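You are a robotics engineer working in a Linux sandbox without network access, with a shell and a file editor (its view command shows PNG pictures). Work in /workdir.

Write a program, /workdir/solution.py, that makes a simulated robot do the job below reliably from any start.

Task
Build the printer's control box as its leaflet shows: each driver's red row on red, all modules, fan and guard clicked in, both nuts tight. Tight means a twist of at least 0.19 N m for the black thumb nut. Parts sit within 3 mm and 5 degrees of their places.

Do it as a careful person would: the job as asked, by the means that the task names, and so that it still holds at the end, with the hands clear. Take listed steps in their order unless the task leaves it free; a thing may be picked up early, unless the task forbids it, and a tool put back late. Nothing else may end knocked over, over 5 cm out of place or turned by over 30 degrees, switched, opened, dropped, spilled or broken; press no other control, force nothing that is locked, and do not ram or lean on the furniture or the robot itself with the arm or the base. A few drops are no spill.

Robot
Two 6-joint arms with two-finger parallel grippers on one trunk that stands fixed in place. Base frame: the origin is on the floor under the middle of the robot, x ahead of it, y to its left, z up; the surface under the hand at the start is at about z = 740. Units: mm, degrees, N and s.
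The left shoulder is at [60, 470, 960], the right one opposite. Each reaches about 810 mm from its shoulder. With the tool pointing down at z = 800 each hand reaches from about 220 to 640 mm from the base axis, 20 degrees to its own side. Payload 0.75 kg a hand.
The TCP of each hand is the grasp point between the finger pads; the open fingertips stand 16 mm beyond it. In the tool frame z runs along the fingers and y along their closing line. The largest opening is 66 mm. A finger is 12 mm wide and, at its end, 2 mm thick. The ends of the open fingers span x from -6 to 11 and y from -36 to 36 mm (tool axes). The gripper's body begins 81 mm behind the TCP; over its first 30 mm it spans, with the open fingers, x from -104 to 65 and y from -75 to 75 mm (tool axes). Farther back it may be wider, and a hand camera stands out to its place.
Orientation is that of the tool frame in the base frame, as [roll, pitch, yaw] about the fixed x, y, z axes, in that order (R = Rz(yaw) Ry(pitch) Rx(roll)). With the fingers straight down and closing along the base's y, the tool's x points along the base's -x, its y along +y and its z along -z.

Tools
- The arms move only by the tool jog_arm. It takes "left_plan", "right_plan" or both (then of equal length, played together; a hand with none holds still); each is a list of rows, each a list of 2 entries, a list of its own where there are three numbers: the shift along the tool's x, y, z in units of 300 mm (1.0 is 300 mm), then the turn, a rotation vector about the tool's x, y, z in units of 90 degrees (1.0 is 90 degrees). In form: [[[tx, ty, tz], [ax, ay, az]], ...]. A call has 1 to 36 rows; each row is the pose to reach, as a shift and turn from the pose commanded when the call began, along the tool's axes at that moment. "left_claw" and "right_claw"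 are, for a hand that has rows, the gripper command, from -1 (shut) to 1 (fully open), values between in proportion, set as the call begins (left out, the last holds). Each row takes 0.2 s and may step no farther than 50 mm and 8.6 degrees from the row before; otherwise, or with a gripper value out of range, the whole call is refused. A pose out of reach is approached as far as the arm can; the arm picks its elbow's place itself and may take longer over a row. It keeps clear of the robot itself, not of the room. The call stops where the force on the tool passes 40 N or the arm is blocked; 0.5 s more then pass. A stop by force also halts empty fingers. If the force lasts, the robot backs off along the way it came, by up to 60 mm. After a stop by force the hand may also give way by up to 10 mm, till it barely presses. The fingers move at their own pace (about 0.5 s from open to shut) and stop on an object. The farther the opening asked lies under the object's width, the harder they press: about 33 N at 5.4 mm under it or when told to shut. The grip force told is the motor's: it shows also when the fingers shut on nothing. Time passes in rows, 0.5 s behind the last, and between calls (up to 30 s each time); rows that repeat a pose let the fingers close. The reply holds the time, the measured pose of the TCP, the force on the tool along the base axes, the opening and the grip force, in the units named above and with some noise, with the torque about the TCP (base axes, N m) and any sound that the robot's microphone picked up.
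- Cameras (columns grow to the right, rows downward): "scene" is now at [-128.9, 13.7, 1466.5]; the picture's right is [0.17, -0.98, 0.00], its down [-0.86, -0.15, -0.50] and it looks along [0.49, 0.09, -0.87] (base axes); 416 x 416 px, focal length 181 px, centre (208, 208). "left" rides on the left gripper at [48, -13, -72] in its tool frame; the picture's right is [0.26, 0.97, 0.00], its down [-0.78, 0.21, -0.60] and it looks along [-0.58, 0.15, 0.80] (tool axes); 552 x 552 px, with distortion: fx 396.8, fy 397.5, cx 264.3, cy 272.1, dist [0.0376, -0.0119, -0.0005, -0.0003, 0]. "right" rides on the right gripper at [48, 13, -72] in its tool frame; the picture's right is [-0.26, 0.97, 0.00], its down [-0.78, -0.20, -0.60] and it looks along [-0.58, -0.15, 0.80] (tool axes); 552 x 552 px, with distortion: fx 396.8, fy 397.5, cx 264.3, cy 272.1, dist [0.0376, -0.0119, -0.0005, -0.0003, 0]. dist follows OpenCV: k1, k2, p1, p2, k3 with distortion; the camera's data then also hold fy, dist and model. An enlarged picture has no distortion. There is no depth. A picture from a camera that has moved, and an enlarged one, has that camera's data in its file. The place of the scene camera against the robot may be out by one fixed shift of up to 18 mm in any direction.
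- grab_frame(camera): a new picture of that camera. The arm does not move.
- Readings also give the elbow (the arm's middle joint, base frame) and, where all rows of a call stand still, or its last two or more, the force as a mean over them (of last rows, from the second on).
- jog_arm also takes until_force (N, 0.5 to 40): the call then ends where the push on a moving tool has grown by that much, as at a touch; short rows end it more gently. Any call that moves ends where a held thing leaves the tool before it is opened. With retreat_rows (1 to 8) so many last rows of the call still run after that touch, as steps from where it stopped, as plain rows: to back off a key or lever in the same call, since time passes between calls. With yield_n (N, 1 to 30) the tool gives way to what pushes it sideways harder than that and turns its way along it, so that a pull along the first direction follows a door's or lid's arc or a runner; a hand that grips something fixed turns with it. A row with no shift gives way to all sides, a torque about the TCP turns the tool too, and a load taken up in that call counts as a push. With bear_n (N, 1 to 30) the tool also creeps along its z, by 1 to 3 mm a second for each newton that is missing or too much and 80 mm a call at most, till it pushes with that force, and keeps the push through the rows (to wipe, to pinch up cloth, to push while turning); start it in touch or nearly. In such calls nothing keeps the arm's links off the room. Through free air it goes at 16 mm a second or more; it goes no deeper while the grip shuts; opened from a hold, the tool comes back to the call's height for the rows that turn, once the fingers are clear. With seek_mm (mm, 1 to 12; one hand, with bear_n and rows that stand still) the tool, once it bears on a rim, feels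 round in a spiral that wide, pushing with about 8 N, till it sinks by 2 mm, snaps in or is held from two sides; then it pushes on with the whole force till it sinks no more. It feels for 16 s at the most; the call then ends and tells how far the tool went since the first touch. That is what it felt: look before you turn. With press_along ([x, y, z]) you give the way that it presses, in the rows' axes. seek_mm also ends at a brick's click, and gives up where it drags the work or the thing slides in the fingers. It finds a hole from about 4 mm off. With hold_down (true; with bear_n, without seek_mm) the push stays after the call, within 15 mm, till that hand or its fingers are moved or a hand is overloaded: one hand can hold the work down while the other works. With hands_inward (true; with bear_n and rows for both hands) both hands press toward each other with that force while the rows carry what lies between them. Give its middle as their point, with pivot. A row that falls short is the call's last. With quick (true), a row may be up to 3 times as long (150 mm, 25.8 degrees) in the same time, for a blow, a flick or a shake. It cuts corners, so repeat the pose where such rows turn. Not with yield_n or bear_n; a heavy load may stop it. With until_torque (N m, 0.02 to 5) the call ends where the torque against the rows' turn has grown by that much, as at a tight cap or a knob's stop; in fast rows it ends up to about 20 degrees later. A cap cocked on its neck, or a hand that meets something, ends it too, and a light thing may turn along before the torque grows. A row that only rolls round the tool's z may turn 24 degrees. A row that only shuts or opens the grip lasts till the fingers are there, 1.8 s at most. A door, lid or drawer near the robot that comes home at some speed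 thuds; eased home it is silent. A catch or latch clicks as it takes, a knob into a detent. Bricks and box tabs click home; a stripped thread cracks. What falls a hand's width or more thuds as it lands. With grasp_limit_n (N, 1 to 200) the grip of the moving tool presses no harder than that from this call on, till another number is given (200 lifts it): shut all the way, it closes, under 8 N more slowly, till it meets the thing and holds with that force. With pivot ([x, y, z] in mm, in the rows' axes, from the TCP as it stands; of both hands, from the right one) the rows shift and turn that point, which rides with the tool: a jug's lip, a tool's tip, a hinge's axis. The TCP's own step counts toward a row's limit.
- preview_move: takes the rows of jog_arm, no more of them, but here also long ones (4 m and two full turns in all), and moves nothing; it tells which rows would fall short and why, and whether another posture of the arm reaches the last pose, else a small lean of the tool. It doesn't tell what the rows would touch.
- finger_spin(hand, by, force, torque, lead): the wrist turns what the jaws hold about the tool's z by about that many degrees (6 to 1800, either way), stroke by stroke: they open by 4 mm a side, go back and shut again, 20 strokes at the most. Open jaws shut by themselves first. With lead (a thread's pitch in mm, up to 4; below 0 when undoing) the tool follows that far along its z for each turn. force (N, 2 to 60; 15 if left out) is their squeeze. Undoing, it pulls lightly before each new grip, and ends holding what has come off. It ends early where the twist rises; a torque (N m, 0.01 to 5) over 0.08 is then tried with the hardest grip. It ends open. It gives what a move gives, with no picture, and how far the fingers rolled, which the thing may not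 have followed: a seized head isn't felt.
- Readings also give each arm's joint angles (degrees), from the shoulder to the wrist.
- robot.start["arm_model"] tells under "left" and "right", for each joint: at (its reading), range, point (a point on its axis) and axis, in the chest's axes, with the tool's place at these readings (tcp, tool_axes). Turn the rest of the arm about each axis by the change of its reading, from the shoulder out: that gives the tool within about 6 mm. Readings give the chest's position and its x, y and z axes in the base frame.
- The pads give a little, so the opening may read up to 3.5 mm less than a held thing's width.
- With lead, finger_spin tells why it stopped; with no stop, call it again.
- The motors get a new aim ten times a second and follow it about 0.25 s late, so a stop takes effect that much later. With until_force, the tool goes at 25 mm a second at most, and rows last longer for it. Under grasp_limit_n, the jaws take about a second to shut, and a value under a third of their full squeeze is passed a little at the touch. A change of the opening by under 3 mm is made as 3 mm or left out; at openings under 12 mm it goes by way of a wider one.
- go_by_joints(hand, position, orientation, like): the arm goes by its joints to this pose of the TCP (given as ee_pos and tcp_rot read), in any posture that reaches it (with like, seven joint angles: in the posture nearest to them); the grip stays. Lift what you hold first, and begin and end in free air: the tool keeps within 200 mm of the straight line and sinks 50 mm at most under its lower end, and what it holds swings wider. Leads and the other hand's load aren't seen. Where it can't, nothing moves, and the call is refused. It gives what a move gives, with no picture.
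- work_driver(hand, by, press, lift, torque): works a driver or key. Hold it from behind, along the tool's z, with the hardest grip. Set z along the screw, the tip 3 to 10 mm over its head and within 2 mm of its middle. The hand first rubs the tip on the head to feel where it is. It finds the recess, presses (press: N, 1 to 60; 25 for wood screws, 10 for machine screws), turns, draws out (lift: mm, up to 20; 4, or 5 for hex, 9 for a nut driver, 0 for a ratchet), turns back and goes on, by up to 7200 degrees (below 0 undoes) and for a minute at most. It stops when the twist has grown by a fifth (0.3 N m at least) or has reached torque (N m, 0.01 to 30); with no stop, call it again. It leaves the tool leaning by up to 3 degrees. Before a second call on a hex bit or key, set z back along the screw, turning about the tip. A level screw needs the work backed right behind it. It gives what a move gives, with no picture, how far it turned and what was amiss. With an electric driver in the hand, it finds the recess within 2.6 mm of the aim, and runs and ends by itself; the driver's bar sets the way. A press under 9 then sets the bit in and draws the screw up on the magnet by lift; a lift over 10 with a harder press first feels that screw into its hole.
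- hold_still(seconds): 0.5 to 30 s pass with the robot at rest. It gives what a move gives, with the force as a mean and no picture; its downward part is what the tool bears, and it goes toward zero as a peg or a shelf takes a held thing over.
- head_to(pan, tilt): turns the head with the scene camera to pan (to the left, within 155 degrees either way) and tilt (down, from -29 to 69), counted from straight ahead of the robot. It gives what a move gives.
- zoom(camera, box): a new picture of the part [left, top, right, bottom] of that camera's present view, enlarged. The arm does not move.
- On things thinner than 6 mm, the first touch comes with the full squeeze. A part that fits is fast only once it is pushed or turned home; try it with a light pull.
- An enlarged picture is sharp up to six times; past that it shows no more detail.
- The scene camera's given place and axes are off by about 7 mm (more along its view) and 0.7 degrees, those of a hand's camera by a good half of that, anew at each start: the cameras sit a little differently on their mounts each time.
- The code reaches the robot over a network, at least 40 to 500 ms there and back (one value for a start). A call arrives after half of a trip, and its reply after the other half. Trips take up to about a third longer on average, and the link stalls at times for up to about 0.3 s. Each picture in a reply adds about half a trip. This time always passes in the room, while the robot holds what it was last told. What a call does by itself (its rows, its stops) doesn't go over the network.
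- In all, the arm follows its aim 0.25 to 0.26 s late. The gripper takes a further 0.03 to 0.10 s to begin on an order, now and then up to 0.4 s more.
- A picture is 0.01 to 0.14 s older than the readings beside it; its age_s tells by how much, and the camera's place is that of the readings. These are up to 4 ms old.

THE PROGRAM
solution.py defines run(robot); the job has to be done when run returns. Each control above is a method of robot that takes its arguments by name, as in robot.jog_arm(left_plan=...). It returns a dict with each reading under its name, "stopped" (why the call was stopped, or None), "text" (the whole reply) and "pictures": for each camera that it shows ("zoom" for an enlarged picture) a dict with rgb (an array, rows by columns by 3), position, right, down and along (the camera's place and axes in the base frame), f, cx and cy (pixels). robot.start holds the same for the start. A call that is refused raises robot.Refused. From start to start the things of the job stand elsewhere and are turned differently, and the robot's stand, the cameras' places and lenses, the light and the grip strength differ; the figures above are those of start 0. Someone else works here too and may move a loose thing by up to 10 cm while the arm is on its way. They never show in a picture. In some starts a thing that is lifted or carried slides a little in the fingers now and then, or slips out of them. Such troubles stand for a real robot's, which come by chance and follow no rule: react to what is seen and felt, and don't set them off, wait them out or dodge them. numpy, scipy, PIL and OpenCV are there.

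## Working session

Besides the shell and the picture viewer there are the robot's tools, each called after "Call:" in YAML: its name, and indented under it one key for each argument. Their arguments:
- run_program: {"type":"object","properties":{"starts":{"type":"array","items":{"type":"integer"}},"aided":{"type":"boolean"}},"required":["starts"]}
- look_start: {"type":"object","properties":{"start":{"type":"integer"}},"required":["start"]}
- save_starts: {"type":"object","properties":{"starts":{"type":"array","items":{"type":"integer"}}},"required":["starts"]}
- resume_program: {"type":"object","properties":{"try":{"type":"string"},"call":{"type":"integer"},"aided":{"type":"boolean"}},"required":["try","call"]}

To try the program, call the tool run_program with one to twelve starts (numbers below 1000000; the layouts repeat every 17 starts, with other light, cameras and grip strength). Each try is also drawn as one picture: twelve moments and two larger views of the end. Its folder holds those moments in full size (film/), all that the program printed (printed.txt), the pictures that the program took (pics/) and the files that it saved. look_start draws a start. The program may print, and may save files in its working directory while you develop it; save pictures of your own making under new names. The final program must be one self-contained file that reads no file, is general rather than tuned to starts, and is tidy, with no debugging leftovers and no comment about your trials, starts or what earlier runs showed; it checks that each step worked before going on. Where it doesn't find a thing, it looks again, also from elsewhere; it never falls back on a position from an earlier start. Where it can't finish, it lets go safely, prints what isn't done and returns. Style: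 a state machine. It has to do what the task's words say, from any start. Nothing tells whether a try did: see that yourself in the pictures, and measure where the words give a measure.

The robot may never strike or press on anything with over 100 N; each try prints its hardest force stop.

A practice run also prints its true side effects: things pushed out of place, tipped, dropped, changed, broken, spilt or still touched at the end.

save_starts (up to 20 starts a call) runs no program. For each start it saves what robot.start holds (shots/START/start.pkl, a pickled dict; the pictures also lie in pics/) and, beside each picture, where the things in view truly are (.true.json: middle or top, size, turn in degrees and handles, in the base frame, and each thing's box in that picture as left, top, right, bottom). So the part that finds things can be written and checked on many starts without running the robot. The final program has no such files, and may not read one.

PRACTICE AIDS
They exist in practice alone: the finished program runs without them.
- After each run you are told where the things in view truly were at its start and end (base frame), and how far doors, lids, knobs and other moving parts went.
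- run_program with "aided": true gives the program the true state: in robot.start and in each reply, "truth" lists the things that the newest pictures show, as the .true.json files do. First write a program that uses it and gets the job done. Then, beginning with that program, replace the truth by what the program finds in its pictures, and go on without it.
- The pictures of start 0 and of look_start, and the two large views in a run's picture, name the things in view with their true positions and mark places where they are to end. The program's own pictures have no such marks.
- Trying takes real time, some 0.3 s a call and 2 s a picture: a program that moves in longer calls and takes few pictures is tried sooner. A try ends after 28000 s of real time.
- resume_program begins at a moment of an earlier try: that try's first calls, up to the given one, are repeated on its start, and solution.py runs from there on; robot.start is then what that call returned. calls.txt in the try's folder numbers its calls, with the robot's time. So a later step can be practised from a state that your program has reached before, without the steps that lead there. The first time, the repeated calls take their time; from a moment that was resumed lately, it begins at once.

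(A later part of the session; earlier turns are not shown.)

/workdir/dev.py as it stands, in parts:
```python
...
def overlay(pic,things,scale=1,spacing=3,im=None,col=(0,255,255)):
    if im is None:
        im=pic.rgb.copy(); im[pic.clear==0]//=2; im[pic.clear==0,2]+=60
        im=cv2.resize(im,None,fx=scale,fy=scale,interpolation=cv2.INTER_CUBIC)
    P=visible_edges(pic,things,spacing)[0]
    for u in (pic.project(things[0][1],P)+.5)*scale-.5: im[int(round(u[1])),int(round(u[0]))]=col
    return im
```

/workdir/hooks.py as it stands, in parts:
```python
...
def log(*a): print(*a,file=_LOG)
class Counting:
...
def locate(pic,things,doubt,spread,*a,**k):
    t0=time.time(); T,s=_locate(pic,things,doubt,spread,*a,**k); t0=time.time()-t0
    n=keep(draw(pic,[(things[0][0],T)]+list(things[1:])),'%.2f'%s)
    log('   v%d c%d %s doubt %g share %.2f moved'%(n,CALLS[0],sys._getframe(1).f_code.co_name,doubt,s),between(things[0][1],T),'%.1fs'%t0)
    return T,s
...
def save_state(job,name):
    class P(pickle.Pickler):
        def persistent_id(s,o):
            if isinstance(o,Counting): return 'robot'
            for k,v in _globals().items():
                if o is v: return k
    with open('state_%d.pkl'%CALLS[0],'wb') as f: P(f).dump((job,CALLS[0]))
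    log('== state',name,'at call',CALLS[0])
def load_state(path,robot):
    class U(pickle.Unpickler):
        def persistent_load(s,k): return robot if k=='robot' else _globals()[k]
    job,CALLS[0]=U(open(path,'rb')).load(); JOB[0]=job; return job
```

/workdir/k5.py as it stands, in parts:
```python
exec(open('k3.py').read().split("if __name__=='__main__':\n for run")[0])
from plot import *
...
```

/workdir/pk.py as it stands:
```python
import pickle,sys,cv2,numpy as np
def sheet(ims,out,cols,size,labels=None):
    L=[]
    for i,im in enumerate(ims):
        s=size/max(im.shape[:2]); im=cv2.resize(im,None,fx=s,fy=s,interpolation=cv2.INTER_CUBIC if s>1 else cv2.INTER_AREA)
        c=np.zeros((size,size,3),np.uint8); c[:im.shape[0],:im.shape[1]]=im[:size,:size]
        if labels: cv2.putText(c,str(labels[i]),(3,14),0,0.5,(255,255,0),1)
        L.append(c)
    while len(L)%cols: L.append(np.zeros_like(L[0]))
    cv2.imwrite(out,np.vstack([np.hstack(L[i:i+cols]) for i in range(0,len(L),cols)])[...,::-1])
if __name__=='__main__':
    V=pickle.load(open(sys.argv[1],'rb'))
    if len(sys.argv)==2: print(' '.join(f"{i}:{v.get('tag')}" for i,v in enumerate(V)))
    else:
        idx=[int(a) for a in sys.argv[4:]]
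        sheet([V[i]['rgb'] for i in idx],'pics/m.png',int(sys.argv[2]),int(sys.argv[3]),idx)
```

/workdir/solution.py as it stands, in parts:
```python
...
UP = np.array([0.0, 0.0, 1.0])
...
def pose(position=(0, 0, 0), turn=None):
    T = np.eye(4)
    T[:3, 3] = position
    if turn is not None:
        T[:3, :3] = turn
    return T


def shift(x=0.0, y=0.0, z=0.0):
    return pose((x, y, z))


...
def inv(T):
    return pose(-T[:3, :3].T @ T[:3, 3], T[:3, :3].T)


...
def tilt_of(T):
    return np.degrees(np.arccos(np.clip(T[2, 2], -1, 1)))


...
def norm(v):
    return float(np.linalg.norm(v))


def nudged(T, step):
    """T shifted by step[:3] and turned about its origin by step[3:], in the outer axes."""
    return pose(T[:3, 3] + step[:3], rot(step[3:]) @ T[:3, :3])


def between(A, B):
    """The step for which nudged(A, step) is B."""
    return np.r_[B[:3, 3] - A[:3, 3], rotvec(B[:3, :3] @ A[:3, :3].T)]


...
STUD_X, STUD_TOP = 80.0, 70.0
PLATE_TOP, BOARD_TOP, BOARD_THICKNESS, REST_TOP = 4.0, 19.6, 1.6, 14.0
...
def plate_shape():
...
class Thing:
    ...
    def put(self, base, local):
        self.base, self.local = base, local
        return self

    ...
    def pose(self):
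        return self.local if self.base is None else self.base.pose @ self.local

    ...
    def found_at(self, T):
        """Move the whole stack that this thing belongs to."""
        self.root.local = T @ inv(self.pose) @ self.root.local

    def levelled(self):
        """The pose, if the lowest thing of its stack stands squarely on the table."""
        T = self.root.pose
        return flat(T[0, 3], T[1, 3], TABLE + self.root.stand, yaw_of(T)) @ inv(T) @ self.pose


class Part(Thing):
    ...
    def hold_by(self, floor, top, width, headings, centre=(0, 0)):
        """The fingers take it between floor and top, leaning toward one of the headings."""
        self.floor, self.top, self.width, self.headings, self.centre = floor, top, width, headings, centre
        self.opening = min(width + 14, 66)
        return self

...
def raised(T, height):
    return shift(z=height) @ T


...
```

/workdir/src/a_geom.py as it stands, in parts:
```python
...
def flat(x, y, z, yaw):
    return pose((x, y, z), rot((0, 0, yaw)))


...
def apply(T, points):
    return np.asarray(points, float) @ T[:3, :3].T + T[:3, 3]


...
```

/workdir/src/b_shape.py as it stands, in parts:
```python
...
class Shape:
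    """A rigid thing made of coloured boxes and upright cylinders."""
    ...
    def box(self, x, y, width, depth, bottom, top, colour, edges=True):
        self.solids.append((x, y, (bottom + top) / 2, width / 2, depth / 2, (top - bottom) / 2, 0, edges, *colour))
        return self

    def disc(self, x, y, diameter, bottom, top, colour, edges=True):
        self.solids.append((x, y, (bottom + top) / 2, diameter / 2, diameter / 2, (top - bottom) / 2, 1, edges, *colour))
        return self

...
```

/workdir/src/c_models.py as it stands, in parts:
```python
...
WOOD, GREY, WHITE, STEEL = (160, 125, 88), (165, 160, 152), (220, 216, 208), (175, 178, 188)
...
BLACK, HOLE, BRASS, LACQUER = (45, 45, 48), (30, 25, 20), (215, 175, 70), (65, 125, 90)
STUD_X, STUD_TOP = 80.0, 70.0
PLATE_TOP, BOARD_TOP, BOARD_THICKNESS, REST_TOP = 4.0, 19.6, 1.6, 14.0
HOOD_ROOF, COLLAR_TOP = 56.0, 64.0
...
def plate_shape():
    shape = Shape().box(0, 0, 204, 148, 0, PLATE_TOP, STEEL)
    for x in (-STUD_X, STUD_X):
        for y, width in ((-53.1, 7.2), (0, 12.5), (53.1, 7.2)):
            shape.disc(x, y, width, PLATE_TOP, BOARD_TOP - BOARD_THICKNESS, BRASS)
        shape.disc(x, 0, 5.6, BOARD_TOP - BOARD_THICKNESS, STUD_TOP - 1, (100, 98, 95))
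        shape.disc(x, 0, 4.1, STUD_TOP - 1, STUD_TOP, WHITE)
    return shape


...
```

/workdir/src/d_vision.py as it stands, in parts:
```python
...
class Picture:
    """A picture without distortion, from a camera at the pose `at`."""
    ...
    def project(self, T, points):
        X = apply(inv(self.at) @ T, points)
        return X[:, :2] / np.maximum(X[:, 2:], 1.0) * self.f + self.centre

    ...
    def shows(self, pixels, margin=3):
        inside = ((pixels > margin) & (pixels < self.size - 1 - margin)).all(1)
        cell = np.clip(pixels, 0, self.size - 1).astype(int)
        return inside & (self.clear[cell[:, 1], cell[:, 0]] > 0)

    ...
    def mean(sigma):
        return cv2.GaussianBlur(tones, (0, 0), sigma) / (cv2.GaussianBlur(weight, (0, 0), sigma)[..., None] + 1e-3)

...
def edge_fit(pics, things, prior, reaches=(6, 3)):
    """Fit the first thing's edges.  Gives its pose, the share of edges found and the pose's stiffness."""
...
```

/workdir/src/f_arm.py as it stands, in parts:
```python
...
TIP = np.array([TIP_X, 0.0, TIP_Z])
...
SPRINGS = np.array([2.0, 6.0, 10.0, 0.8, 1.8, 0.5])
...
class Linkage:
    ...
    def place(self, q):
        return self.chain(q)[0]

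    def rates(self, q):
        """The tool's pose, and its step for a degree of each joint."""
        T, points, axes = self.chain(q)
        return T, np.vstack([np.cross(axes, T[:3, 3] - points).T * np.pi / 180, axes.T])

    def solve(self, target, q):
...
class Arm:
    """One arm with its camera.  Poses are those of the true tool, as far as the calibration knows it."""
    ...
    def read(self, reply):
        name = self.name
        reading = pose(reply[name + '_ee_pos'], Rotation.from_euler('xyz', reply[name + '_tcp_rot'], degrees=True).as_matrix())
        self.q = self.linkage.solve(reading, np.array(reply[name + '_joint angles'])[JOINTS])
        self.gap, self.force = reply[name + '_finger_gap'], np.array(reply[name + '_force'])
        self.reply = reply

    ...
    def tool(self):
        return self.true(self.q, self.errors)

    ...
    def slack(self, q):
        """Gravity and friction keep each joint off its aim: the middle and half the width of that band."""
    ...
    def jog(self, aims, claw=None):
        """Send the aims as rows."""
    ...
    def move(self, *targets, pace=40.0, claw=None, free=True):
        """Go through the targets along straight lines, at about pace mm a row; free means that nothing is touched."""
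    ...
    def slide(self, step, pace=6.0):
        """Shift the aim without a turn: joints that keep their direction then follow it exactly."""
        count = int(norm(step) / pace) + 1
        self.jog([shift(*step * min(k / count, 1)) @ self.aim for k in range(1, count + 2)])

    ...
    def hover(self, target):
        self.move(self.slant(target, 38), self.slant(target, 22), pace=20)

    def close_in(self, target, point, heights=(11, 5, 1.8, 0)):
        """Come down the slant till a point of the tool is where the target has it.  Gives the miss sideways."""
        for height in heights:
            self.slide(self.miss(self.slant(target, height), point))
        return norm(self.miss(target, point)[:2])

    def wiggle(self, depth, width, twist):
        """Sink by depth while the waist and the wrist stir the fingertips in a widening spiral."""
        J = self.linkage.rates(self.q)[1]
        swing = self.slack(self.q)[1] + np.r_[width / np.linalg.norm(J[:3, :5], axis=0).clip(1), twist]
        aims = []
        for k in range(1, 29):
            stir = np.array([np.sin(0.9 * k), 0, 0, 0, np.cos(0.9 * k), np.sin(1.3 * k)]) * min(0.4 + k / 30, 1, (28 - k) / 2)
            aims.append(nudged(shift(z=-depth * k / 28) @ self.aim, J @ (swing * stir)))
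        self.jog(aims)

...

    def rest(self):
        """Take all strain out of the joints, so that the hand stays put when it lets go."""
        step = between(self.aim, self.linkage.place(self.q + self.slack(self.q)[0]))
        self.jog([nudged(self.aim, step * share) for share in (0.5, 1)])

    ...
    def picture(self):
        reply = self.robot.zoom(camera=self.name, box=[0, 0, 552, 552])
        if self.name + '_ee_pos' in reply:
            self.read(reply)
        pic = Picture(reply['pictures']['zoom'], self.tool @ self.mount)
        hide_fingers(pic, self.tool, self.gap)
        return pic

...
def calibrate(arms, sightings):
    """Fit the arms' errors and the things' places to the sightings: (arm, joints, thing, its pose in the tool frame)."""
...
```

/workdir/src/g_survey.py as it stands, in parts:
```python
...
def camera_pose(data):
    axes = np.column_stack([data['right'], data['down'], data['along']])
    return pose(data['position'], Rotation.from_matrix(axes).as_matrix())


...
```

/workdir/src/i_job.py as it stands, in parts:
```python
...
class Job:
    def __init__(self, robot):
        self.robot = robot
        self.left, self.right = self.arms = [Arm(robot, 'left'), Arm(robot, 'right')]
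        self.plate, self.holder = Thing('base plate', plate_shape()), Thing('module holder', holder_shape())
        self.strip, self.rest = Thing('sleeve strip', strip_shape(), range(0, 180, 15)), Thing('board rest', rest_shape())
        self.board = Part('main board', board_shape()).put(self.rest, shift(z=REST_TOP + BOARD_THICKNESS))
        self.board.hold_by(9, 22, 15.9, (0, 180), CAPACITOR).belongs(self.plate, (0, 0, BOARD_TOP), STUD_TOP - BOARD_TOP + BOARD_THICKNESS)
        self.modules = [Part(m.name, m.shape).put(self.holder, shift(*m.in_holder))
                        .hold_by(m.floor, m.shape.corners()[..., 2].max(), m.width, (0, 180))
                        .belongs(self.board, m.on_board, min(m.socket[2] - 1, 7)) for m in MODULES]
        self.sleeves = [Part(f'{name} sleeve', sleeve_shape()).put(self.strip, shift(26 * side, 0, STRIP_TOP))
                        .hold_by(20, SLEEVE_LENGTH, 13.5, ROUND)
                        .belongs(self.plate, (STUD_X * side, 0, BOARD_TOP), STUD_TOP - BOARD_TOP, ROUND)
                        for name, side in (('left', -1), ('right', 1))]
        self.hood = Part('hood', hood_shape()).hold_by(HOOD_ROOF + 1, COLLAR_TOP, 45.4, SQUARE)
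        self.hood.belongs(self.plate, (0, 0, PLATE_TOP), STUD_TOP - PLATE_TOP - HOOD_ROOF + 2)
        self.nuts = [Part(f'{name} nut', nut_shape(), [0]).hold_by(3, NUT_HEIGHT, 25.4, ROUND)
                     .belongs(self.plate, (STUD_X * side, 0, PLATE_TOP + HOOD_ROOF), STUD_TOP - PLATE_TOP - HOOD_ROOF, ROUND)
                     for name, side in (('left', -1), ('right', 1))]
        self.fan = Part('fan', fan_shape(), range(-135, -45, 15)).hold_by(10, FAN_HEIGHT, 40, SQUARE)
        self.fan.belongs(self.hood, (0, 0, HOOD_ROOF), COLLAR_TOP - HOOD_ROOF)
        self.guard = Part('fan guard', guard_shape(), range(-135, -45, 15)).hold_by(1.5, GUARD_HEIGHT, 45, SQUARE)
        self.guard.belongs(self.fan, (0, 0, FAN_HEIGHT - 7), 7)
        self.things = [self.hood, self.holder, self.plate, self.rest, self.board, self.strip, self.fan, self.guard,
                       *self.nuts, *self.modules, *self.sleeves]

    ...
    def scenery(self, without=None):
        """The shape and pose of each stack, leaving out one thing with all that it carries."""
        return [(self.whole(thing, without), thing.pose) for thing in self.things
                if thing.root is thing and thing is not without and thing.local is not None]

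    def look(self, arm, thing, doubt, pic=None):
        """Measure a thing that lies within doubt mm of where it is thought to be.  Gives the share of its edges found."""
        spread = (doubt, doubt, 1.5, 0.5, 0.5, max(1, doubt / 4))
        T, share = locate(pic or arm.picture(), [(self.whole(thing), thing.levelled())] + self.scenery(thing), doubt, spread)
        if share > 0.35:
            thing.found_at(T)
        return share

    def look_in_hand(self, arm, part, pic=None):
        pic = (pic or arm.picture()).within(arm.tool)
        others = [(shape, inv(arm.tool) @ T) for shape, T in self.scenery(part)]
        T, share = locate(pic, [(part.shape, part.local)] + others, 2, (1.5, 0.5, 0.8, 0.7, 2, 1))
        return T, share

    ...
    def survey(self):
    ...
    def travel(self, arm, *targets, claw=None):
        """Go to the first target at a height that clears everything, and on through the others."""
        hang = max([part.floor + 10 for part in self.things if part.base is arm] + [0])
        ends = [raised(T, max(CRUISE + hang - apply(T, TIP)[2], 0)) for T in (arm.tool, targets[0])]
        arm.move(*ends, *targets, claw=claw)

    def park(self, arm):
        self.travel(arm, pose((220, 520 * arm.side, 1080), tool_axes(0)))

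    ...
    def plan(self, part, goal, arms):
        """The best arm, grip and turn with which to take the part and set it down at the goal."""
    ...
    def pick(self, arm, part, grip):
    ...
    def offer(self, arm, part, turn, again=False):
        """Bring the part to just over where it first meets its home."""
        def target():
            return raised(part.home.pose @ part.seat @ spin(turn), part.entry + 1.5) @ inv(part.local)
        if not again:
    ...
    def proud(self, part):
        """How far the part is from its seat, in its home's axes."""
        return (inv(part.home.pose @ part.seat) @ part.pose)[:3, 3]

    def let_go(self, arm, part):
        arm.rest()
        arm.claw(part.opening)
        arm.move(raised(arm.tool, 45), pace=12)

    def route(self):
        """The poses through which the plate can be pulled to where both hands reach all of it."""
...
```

```bash
cd /workdir && python - <<'E'
s=open('/workdir/src/f_arm.py').read()
a=s.index('    def wiggle('); b=s.index('    def rest(self)')
s=s[:a]+'''    def preload(self, force, point):
        """The aim's step that tightens the joints' springs so that a point of the tool, if held back, pushes down by this force."""
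        T, J = self.linkage.rates(self.q)
        sink = J[2] + np.radians(np.cross(J[3:].T, T[:3, :3] @ point)[:, 2])
        return between(self.aim, self.linkage.place(self.linkage.solve(self.aim, self.q) - force * np.degrees(sink) / 1000 / SPRINGS))

    def bear(self, force, point):
        step = self.preload(force, point)
        self.jog([nudged(self.aim, step * share) for share in (0.5, 1, 1, 1)])

    def wiggle(self, force, point, width, twist):
        """Bear down while the waist and the wrist stir the fingertips in a widening spiral."""
        J, push = self.linkage.rates(self.q)[1], self.preload(force, point)
        swing = self.slack(self.q)[1] + np.r_[width / np.linalg.norm(J[:3, :5], axis=0).clip(1), twist]
        steps = []
        for k in range(1, 29):
            stir = np.array([np.sin(0.9 * k), 0, 0, 0, np.cos(0.9 * k), np.sin(1.3 * k)]) * min(0.3 + k / 28, (28 - k) / 2)
            steps.append(push * min(0.3 + k / 20, 1) + J @ (swing * stir))
        self.jog([nudged(self.aim, step) for step in steps])

'''+s[b:]
open('/workdir/src/f_arm.py','w').write(s)
s=open('/workdir/src/i_job.py').read()
s=s.replace("self.board.hold_by(9, 22","self.board.hold_by(3, 22")
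open('/workdir/src/i_job.py','w').write(s)
E
cat > x8.py <<'E'
def run(robot):
    job=load_state('/workdir/runs/020_start4/state_70.pkl',Counting(robot))
    for a in job.arms: a.clicks=0
    B=job.board; B.seat=shift(z=BOARD_TOP); B.entry=STUD_TOP-BOARD_TOP+1.6; job.plate.shape=plate_shape(); B.floor=3
    arm,grip,turn=job.plan(B,job.plate.pose@B.seat,[job.left]); log('tilt',180-tilt_of(grip))
    job.travel(arm,raised(job.plate.pose@B.seat@grip,100),claw=66); job.look(arm,job.plate,5)
    job.pick(arm,B,grip)
    job.travel(arm,raised(job.plate.pose@B.seat@inv(B.local),100))
    for off in ((0,0),(.5,.5),(-1.5,1),(-1.5,-1),(.5,-1),(1,0),(-.5,-1.5),(-2,0),(-.5,1.5)):
        log('== off',off)
        tg=lambda: raised(job.plate.pose@B.seat@shift(*off),B.entry+0.5)@inv(B.local)
        B.local=job.look_in_hand(arm,B)[0]; arm.hover(tg())
        arm.close_in(tg(),B.local[:3,3])
        arm.wiggle(4,TIP,1.3,0.6); job.look_in_hand(arm,B)
        arm.move(raised(arm.tool,22),pace=5)
E
cat src/*.py hooks.py x8.py > solution.py
```

```text
(no output)
```

Call:
resume_program:
  try: "020_start4"
  call: 70

```text
start 4: the program ran to its end; ended at 317 s after 95 calls; force stops 0; side effects: cb board is still touched; picture: runs/031_start4/film.png
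truly, at the start (base frame, mm): steel base plate middle [455.0, 71.0, 775.0], turned -95.0 degrees; main board middle [421.0, 303.0, 766.0], turned -89.0 degrees; vented hood middle [665.0, 334.0, 772.0], turned -72.0 degrees; motor driver middle [518.0, -133.0, 761.0], turned -100.0 degrees; motor driver middle [512.0, -172.0, 761.0], turned -100.0 degrees; motor driver middle [505.0, -212.0, 761.0], turned -100.0 degrees; motor driver middle [498.0, -251.0, 761.0], turned -100.0 degrees; motor driver middle [453.0, -243.0, 761.0], turned -100.0 degrees; radio module middle [473.0, -125.0, 757.0], turned -100.0 degrees; heat sink middle [466.0, -164.0, 758.0], turned -100.0 degrees; heater relay middle [459.0, -204.0, 759.0], turned -100.0 degrees; terminal block middle [428.0, -117.0, 759.0], turned -100.0 degrees; terminal block middle [421.0, -156.0, 759.0], turned -100.0 degrees; red blade fuse middle [414.0, -196.0, 760.0], turned -100.0 degrees; yellow blade fuse middle [407.0, -235.0, 760.0], turned -100.0 degrees; cooling fan middle [639.0, 115.0, 750.0], turned -114.0 degrees
truly, at the end (base frame, mm): steel base plate middle [455.0, 71.0, 775.0], turned -95.0 degrees; main board middle [456.0, 71.0, 839.0], turned -95.0 degrees; vented hood middle [665.0, 334.0, 772.0], turned -72.0 degrees; motor driver middle [498.0, -251.0, 761.0], turned -100.0 degrees; motor driver middle [453.0, -243.0, 761.0], turned -100.0 degrees; radio module middle [473.0, -125.0, 757.0], turned -100.0 degrees; heat sink middle [466.0, -164.0, 758.0], turned -100.0 degrees; heater relay middle [459.0, -204.0, 759.0], turned -100.0 degrees; terminal block middle [428.0, -117.0, 759.0], turned -100.0 degrees; terminal block middle [421.0, -156.0, 759.0], turned -100.0 degrees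; red blade fuse middle [414.0, -196.0, 760.0], turned -100.0 degrees; yellow blade fuse middle [407.0, -235.0, 760.0], turned -100.0 degrees; black thumb nut middle [596.0, -166.0, 747.0], turned 109.0 degrees; black thumb nut middle [604.0, -228.0, 747.0], turned 58.0 degrees; board rest middle [421.0, 302.0, 747.0], turned -89.0 degrees; peg strip middle [604.0, -65.0, 750.0], turned -73.0 degrees
```

```bash
cd /workdir && ./L | grep -E "tilt|close_in|==|look_in|wiggle|-0 -0 -6" | cut -c1-170
```

```text
tilt 0.0
 v3 c81 look_in_hand doubt 2 share 0.57 moved [-0.45 0.06 -0.09 -0.11 0.05 -0.14] 0.4s
 v4 c83 look_in_hand doubt 2 share 0.57 moved [-0.46 0.07 -0.08 -0.13 0.04 -0.14] 0.3s
== off (0, 0)
 v5 c85 look_in_hand doubt 2 share 0.55 moved [0.04 -0.01 -0.01 0.01 0.02 0] 0.4s
 c90 l close_in miss [0.41 -0.25 0.1] askew [0.25 0.35 -0.2] proud [-0.39 -0.38 52.4] F[-3 4 2] gap 15.0/33
 c91 l wiggle 4 off [-1.12 1.32 -4.17] proud [-1.38 -1.18 48.33] F[-10 13 -2] gap 15.0/33
 v6 c92 look_in_hand doubt 2 share 0.55 moved [0.15 0 0.01 0 -0.08 -0.29] 0.4s
== off (0.5, 0.5)
 v7 c94 look_in_hand doubt 2 share 0.55 moved [0.16 -0.01 0.02 0.04 -0.05 -0.29] 0.4s
 c99 l close_in miss [-0.42 0.29 -1.37] askew [-0.12 0.14 -0.19] proud [0.58 0.99 53.87] F[2 -1 4] gap 15.0/33
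 c100 l wiggle 4 off [-1 1.41 -5.73] proud [-0.98 -0.57 46.77] F[2 -2 1] gap 15.0/34
 v8 c101 look_in_hand doubt 2 share 0.55 moved [0.08 -0 0.01 -0.03 -0.12 -0.13] 0.4s
== off (-1.5, 1)
 v9 c103 look_in_hand doubt 2 share 0.55 moved [0.11 -0 0.01 -0.01 -0.1 -0.17] 0.3s
 c108 l close_in miss [-0.68 0.46 -1.57] askew [-0.03 0.05 -0.42] proud [-1.27 1.76 54.07] F[2 -2 3] gap 15.0/33
 c109 l wiggle 4 off [-1.42 -0.3 -6.07] proud [-1.24 -0.34 46.43] F[-3 1 0] gap 15.0/33
 v10 c110 look_in_hand doubt 2 share 0.55 moved [0.23 -0.01 0.01 -0.03 -0.27 -0.44] 0.3s
== off (-1.5, -1)
 v11 c112 look_in_hand doubt 2 share 0.55 moved [0.21 -0.01 0.02 -0.01 -0.29 -0.42] 0.4s
 c117 l close_in miss [0.32 -0.34 0.33] askew [-0.12 0.14 -0.02] proud [-1.98 -1.29 52.17] F[2 -3 2] gap 15.0/33
 c118 l wiggle 4 off [-0.45 -0.37 -2.34] proud [-1.26 -1.37 50.16] F[-4 6 0] gap 15.0/33
 v12 c119 look_in_hand doubt 2 share 0.56 moved [0.13 0.04 -0.2 -0.23 -0.02 -0.21] 0.3s
== off (0.5, -1)
 v13 c121 look_in_hand doubt 2 share 0.54 moved [0.2 0.01 -0.15 -0.16 0.1 -0.29] 0.4s
 c126 l close_in miss [0.05 -0.33 0.08] askew [0.1 0.28 -0.22] proud [0 -1.02 52.42] F[3 -3 4] gap 15.0/33
 c127 l wiggle 4 off [-3.36 -0.04 -4.57] proud [0.64 -4.3 47.94] F[-10 10 -1] gap 15.0/33
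 v14 c128 look_in_hand doubt 2 share 0.55 moved [1.88 -0.1 -0.17 -0.19 2.1 -2.4] 0.3s
== off (1, 0)
 v15 c130 look_in_hand doubt 2 share 0.53 moved [2.77 -0.24 0.13 0.44 4.83 -3.27] 0.3s
 c135 l close_in miss [0.66 0.61 -1.31] askew [-0.06 0.09 -0.18] proud [1.48 -0.56 53.81] F[10 -9 -2] gap 15.2/34
 c136 l wiggle 4 off [-2.79 1.74 -0.15] proud [-0.68 -2.86 52.35] F[1 -1 -2] gap 15.2/33
 v16 c137 look_in_hand doubt 2 share 0.52 moved [0.16 -0.01 -0.14 -0.15 -0.39 -0.28] 0.2s
== off (-0.5, -1.5)
 v17 c139 look_in_hand doubt 2 share 0.53 moved [0.17 -0.01 -0.14 -0.16 -0.37 -0.29] 0.3s
 c144 l close_in miss [-0.18 -0.19 -0.24] askew [-0.07 -0.11 -0.28] proud [-0.88 -1.28 52.73] F[3 -2 2] gap 15.2/33
 c145 l wiggle 4 off [0.37 1.12 -2.48] proud [-1.81 -1.17 50.02] F[-7 9 1] gap 15.2/33
 v18 c146 look_in_hand doubt 2 share 0.53 moved [0.18 0.08 -0.74 -0.89 -0.11 -0.29] 0.4s
== off (-2, 0)
 v19 c148 look_in_hand doubt 2 share 0.54 moved [0.19 0.07 -0.72 -0.86 -0.17 -0.31] 0.3s
 c153 l close_in miss [0.49 0.3 0.64] askew [0.16 -0.06 -0.17] proud [-1.83 -0.41 51.86] F[3 -2 4] gap 15.2/33
 c154 l wiggle 4 off [-1.44 -0.09 -4.21] proud [-1.96 -1.38 48.29] F[-6 7 0] gap 15.2/33
 v20 c155 look_in_hand doubt 2 share 0.53 moved [-0.02 0.01 0.19 0.09 -0.42 -0.11] 0.3s
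== off (-0.5, 1.5)
 v21 c157 look_in_hand doubt 2 share 0.54 moved [-0.02 -0.03 0.3 0.23 -0.38 -0.13] 0.3s
 c162 l close_in miss [-0.25 0.69 -1.35] askew [-0.12 -0.18 -0.19] proud [-0.01 1.86 53.85] F[3 -3 3] gap 15.2/33
 c163 l wiggle 4 off [-1.86 0.05 -5.54] proud [-0.56 -0.31 46.97] F[2 -3 1] gap 15.2/33
 v22 c164 look_in_hand doubt 2 share 0.53 moved [0.03 -0.02 0.1 0.06 -0.35 -0.1] 0.4s
```

```bash
cd /workdir && ls runs/031_start4/pics | head -8; cat dev.py | head -40; python - <<'E'
import cv2
im=cv2.imread('/workdir/runs/031_start4/v000.jpg')
import glob
f=sorted(glob.glob('/workdir/runs/031_start4/pics/*zoom*.png'))
print(f[:3],len(f))
E
```

```text
093_zoom.json
093_zoom.png
096_zoom.json
096_zoom.png
098_zoom.json
098_zoom.png
104_zoom.json
104_zoom.png
import pickle,glob,time,sys
for _f in sorted(glob.glob('/workdir/src/*.py')): exec(compile(open(_f).read(),_f,'exec'))
from pk import sheet
np.set_printoptions(precision=2,suppress=True,linewidth=170)
def rd(r,h): return pose(r[h+'_ee_pos'],Rotation.from_euler('xyz',r[h+'_tcp_rot'],degrees=True).as_matrix())
def overlay(pic,things,scale=1,spacing=3,im=None,col=(0,255,255)):
    if im is None:
        im=pic.rgb.copy(); im[pic.clear==0]//=2; im[pic.clear==0,2]+=60
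        im=cv2.resize(im,None,fx=scale,fy=scale,interpolation=cv2.INTER_CUBIC)
    P=visible_edges(pic,things,spacing)[0]
    for u in (pic.project(things[0][1],P)+.5)*scale-.5: im[int(round(u[1])),int(round(u[0]))]=col
    return im
['/workdir/runs/031_start4/pics/093_zoom.png', '/workdir/runs/031_start4/pics/096_zoom.png', '/workdir/runs/031_start4/pics/098_zoom.png'] 23
```

```bash
cd /workdir && python - <<'E'
from dev import *
import json
im=cv2.imread('/workdir/runs/031_start4/v000.jpg'); raw=cv2.imread('/workdir/runs/031_start4/pics/093_zoom.png')
a=cv2.resize(raw[170:330,160:420],None,fx=4,fy=4,interpolation=cv2.INTER_CUBIC)
b=cv2.resize(im[170:330,160:420],None,fx=4,fy=4,interpolation=cv2.INTER_NEAREST)
cv2.imwrite('pics/m.png',np.vstack([a,b]))
E
```

```text
(no output)
```

View /workdir/pics/m.png

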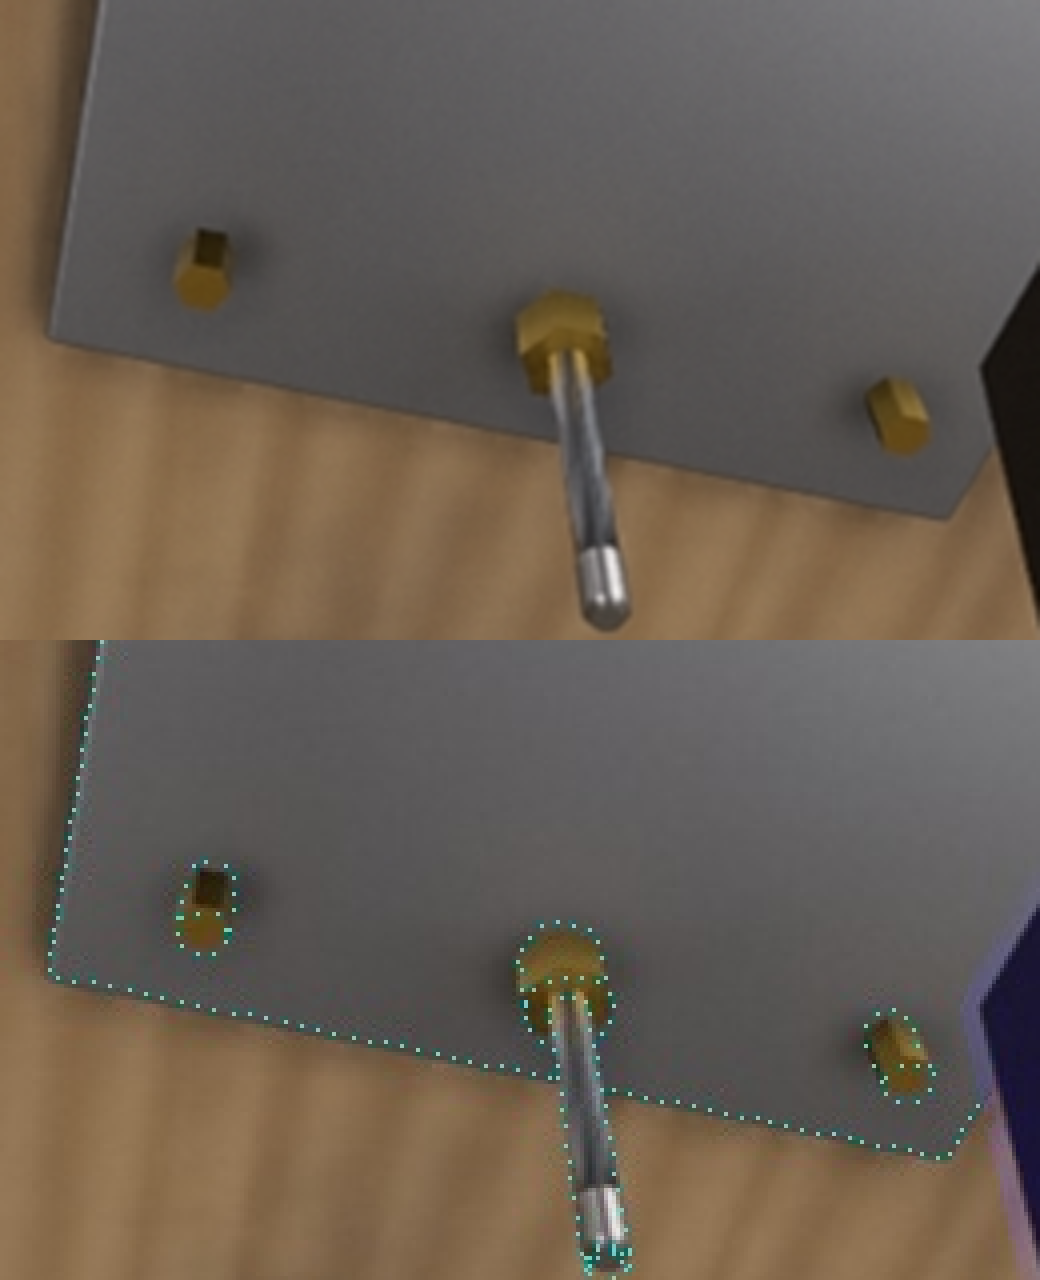

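```bash
cd /workdir && ls runs/020_start4/pics | grep png | tr '\n' ' '; grep -n "doubt" runs/020_start4/log.txt | cut -c1-90 | head -24; cat runs/020_start4/pics/093_zoom.json 2>/dev/null; cat runs/031_start4/pics/093_zoom.json | tr -d '\n '
```

```text
000_left.png 000_right.png 000_scene.png 005_scene.png 006_zoom.png 007_zoom.png 008_zoom.png 009_zoom.png 010_zoom.png 011_zoom.png 012_zoom.png 013_zoom.png 016_zoom.png 018_zoom.png 020_zoom.png 023_zoom.png 025_zoom.png 028_zoom.png 030_zoom.png 033_zoom.png 036_zoom.png 039_zoom.png 042_zoom.png 044_zoom.png 047_zoom.png 049_zoom.png 053_zoom.png 055_zoom.png 057_zoom.png 060_zoom.png 063_zoom.png 066_zoom.png 069_zoom.png 071_zoom.png 074_zoom.png 077_zoom.png 079_zoom.png 082_zoom.png 084_zoom.png 087_zoom.png 091_zoom.png 094_zoom.png 100_zoom.png 103_zoom.png 105_zoom.png 107_zoom.png 6:   v0 c20 calibrate doubt 45 share 0.74 moved [  2.82 -33.88   3.3   -3.89  -2.01   1.27
8:   v1 c22 calibrate doubt 45 share 0.77 moved [-0.55  0.52 -0.17  0.3  -0.56 -0.01] 0.3s
10:   v2 c24 calibrate doubt 45 share 0.72 moved [-0.51 -1.21  0.12 -0.7  -0.35 -0.2 ] 0.3
12:   v3 c26 calibrate doubt 10 share 0.69 moved [1.66 1.47 1.5  0.4  0.08 0.3 ] 0.3s
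14:   v4 c28 calibrate doubt 10 share 0.77 moved [ 0.27 -0.06 -1.46 -0.17 -0.01 -0.01] 0.3
16:   v5 c30 calibrate doubt 10 share 0.74 moved [-0.16  0.79 -0.62 -0.21  0.18 -0.1 ] 0.2
18:   v6 c32 calibrate doubt 10 share 0.74 moved [ 0.03  0.46  0.49 -0.25 -0.07  0.02] 0.3
20:   v7 c34 calibrate doubt 10 share 0.71 moved [0.64 0.52 0.1  0.2  0.29 0.14] 0.3s
22:   v8 c36 calibrate doubt 45 share 0.48 moved [-1.15  5.49  0.42 -0.25 -0.27  0.96] 0.3
24:   v9 c38 calibrate doubt 10 share 0.61 moved [-2.66  5.13  0.78  0.28 -0.7   0.96] 0.2
26:   v10 c40 calibrate doubt 10 share 0.52 moved [-3.42  4.16  0.57 -0.6  -0.52  0.84] 0.
32:   v11 c49 calibrate doubt 45 share 0.64 moved [-11.25  -1.39  -0.73   2.71   2.    -6.
34:   v12 c51 calibrate doubt 45 share 0.65 moved [-2.29 -0.59 -1.28  1.13  0.07 -0.01] 0.
36:   v13 c53 calibrate doubt 45 share 0.70 moved [ 2.69 -1.02  1.27  0.54 -0.27 -0.37] 0.
38:   v14 c55 calibrate doubt 10 share 0.65 moved [-1.11  1.7   2.47  0.59  0.4   0.35] 0.
40:   v15 c57 calibrate doubt 10 share 0.70 moved [-0.38 -0.3  -1.4  -0.03 -0.12 -0.03] 0.
42:   v16 c59 calibrate doubt 10 share 0.70 moved [-1.19  0.8  -0.91  0.   -0.5   0.01] 0.
44:   v17 c61 calibrate doubt 10 share 0.62 moved [-1.01  0.28  0.32  0.64 -0.45  0.08] 0.
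46:   v18 c63 calibrate doubt 10 share 0.67 moved [-0.63  0.6   1.3   0.09  0.32  0.08] 0.
48:   v19 c65 calibrate doubt 45 share 0.54 moved [-1.02 -7.88 -0.47  0.62 -0.83 -0.64] 0.
50:   v20 c67 calibrate doubt 10 share 0.70 moved [-3.17 -8.93  0.84  0.29 -0.29 -0.89] 0.
52:   v21 c69 calibrate doubt 10 share 0.46 moved [-2.26 -8.14  1.93 -0.07 -0.56 -1.1 ] 0.
57:   v22 c72 look doubt 15 share 0.77 moved [ 0.18 -0.25 -0.24  0.09  0.09  0.05] 0.4s
59:   v23 c74 look doubt 3 share 0.67 moved [ 0.11 -0.17  0.01  0.09  0.14 -0.  ] 0.4s
{"position":[399.7,117.0,950.8],"right":[0.9813,0.1928,0.0045],"down":[0.1433,-0.7445,0.6521],"along":[0.129,-0.6392,-0.7582],"f":402.8,"cx":264.3,"cy":271.8,"age_s":0.021}
```

```bash
cd /workdir && cat > t2.py <<'E'
from dev import *
import json
def load(run,n):
    d=json.load(open(f'/workdir/runs/{run}/pics/{n:03d}_zoom.json')); d['rgb']=cv2.imread(f'/workdir/runs/{run}/pics/{n:03d}_zoom.png')[...,::-1].copy()
    return Picture(d,camera_pose(d))
def shape(top,stand,w=7.0,W=12.5,sy=53,stud=5.6):
    s=Shape().box(0,0,204,148,0,top,STEEL)
    for x in(-80,80):
        for y,width in ((-sy,w),(0,W),(sy,w)): s.disc(x,y,width,top,stand,BRASS)
        s.disc(x,0,stud,stand,68,(100,98,95))
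    return s
if __name__=='__main__':
  pics=[load('020_start4',n) for n in (39,42,44,69,71,74)]
  ims=[];Ts=[]
  for p in pics:
    T,s=locate(p,[(shape(5,17.5),flat(455,71,740,-95))],50,(40,40,40,5,5,5)); T,s=locate(p,[(shape(5,17.5),T)],4,(40,40,40,5,5,5)); Ts.append(T); print(s)
    ims.append(overlay(p,[(shape(5,17.5),T)]))
  cv2.imwrite('pics/m.png',np.vstack([np.hstack(ims[:3]),np.hstack(ims[3:])])[...,::-1])
  for top in (4,5,6,7):
    for h in (11,12,13,14):
        print(top,h,np.mean([edge_fit([p],[(shape(top,top+h),T)],(T,(40,40,40,5,5,5)),(3,2,2))[1] for p,T in zip(pics,Ts)]).round(3),end=' | ')
    print()
E
python t2.py
```

```text
0.438046004600926
0.33808722513775663
0.5135297473391643
0.136565659171226
0.1280412224862453
0.44617983785287907
4 11 0.345 | 4 12 0.336 | 4 13 0.326 | 4 14 0.322 | 
5 11 0.343 | 5 12 0.335 | 5 13 0.325 | 5 14 0.321 | 
6 11 0.349 | 6 12 0.339 | 6 13 0.331 | 6 14 0.323 | 
7 11 0.349 | 7 12 0.337 | 7 13 0.328 | 7 14 0.323 | 
```

View /workdir/pics/m.png

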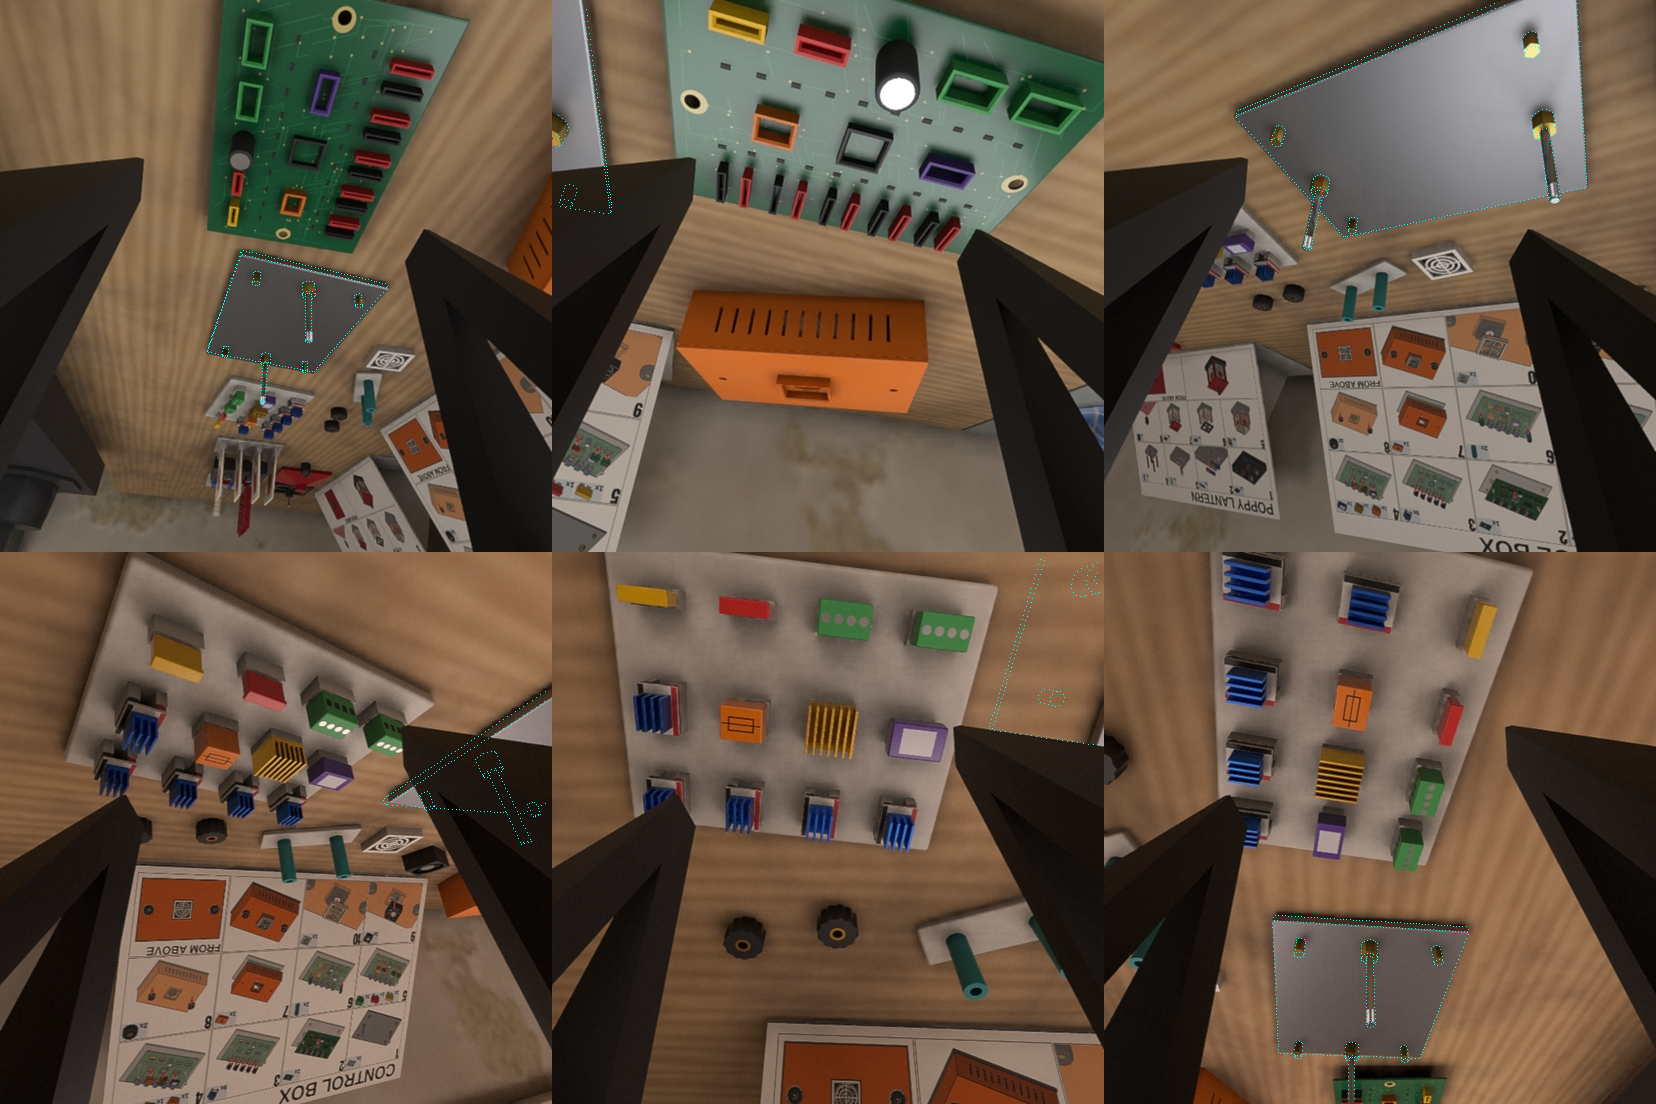

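```bash
cd /workdir && cat > t3.py <<'E'
from t2 import *
pics=[load('020_start4',n) for n in (44,47,49,77,79,82)]
Ts=[];ims=[]
for p in pics:
    T,s=locate(p,[(shape(6,18),flat(455,71,740,-95))],50,(40,40,40,5,5,5)); T,s=locate(p,[(shape(6,18),T)],4,(40,40,40,5,5,5)); Ts.append(T); print(s)
    o=overlay(p,[(shape(6,18),T)],4,5)
    c=min([(-90,-62,6),(90,-62,6),(-90,62,6),(90,62,6)],key=lambda c:norm(apply(T,c)-p.at[:3,3])+1e3*(not p.shows(p.project(T,[c]),40)[0]))
    u,v=np.clip(p.project(T,[c])[0]*4,200,552*4-200).astype(int); ims.append(o[v-200:v+200,u-200:u+200])
cv2.imwrite('pics/m.png',np.vstack([np.hstack(ims[:3]),np.hstack(ims[3:])])[...,::-1])
for top in (4,5,6,7):
    for h in (10,11,12,13,14):
        print(top,h,np.mean([edge_fit([p],[(shape(top,top+h),T)],(T,(40,40,40,5,5,5)),(3,2,2))[1] for p,T in zip(pics,Ts)]).round(3),end=' | ')
    print()
E
python t3.py
```

```text
0.5376774232959023
0.5870091656642946
0.5282837089567337
0.6947064728414845
0.3379041448583219
0.57060961829212
4 10 0.543 | 4 11 0.552 | 4 12 0.535 | 4 13 0.508 | 4 14 0.488 | 
5 10 0.539 | 5 11 0.552 | 5 12 0.54 | 5 13 0.515 | 5 14 0.494 | 
6 10 0.543 | 6 11 0.551 | 6 12 0.539 | 6 13 0.516 | 6 14 0.502 | 
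7 10 0.559 | 7 11 0.555 | 7 12 0.541 | 7 13 0.518 | 7 14 0.5 | 
```

View /workdir/pics/m.png

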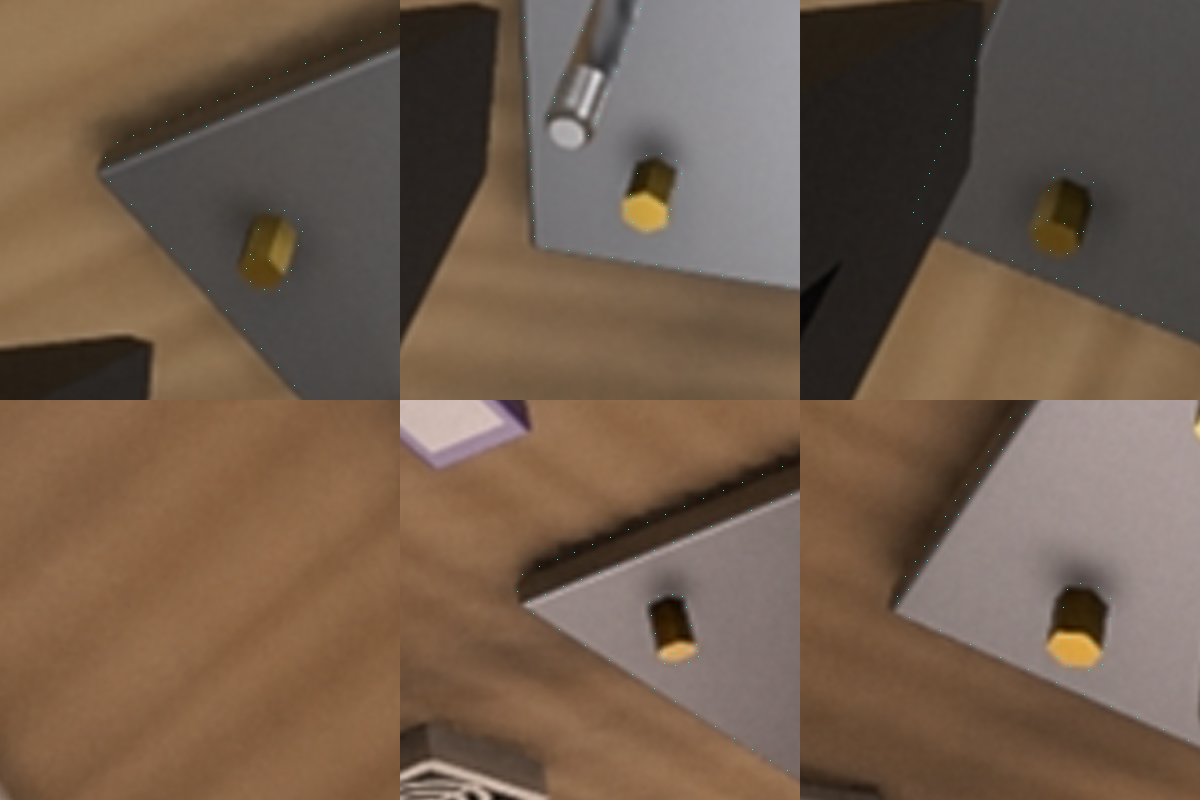

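```bash
cd /workdir && python - <<'E'
s=open('src/c_models.py').read()
s=s.replace("= 4.0, 19.6","= 6.0, 19.6").replace("((-53.1, 7.2), (0, 12.5), (53.1, 7.2))","((-53, 6.8), (0, 12), (53, 6.8))")
open('src/c_models.py','w').write(s)
s=open('src/f_arm.py').read()
s=s.replace("J, push = self.linkage.rates(self.q)[1], self.preload(force, point)","J, push = self.linkage.rates(self.q)[1], self.preload(force / 2, point) - np.r_[0.6 * force * UP, 0, 0, 0]")
open('src/f_arm.py','w').write(s)
s=open('src/i_job.py').read()
s=s.replace("part.entry + 1.5) @ inv","part.entry + 0.7) @ inv")
open('src/i_job.py','w').write(s)
E
cat > x9.py <<'E'
def run(robot):
    job=JOB[0]=Job(Counting(robot)); job.survey(); job.calibrate(); save_state(job,'calibrated')
    B=job.board
    arm,grip,turn=job.plan(B,job.plate.pose@B.seat,[job.left])
    job.travel(arm,raised(job.plate.pose@B.seat@grip,100),claw=66); job.look(arm,job.plate,5)
    job.pick(arm,B,grip); job.offer(arm,B,turn)
    for k in range(4):
        arm.wiggle(4,TIP,1.3,0.4); B.local=job.look_in_hand(arm,B)[0]
        if job.proud(B)[2]<B.entry-2.5: break
        arm.move(raised(arm.tool,15),pace=10); job.offer(arm,B,turn,True)
    else: return
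    arm.slide(-job.proud(B)[2]*UP,5)
    arm.slide(-2*UP)
    held=B.local; B.put(job.plate,B.seat); B.found_at(arm.tool@held)
    path=job.route(); log([(T[:3,3]) for T in path])
    link=inv(job.plate.levelled())@arm.tool
    arm.move(*[T@link for T in path],pace=10,free=False)
    B.found_at(arm.tool@held)
    job.let_go(arm,B); job.look(arm,B,8); job.park(arm)
    save_state(job,'pulled')
    for M in job.modules[:2]:
        arm,grip,turn=job.plan(M,M.home.pose@M.seat,[job.right]); log(M.name,'tilt',180-tilt_of(grip))
        job.pick(arm,M,grip); job.offer(arm,M,turn); save_state(job,'offered')
        for k in range(3): arm.slide(-3*UP)
        while arm.force[2]<26 and not arm.clicks: arm.bear(5,M.local[:3,3])
        arm.clicks=0
        M.put(M.home,M.seat); job.let_go(arm,M); pic=arm.picture(); job.look(arm,B,2,pic)
        locate(pic,[(M.shape,M.pose)]+job.scenery(M),2,(.3,.3,3,1,1,1))
        save_state(job,'done')
E
cat src/*.py hooks.py x9.py > solution.py
```

```text
(no output)
```

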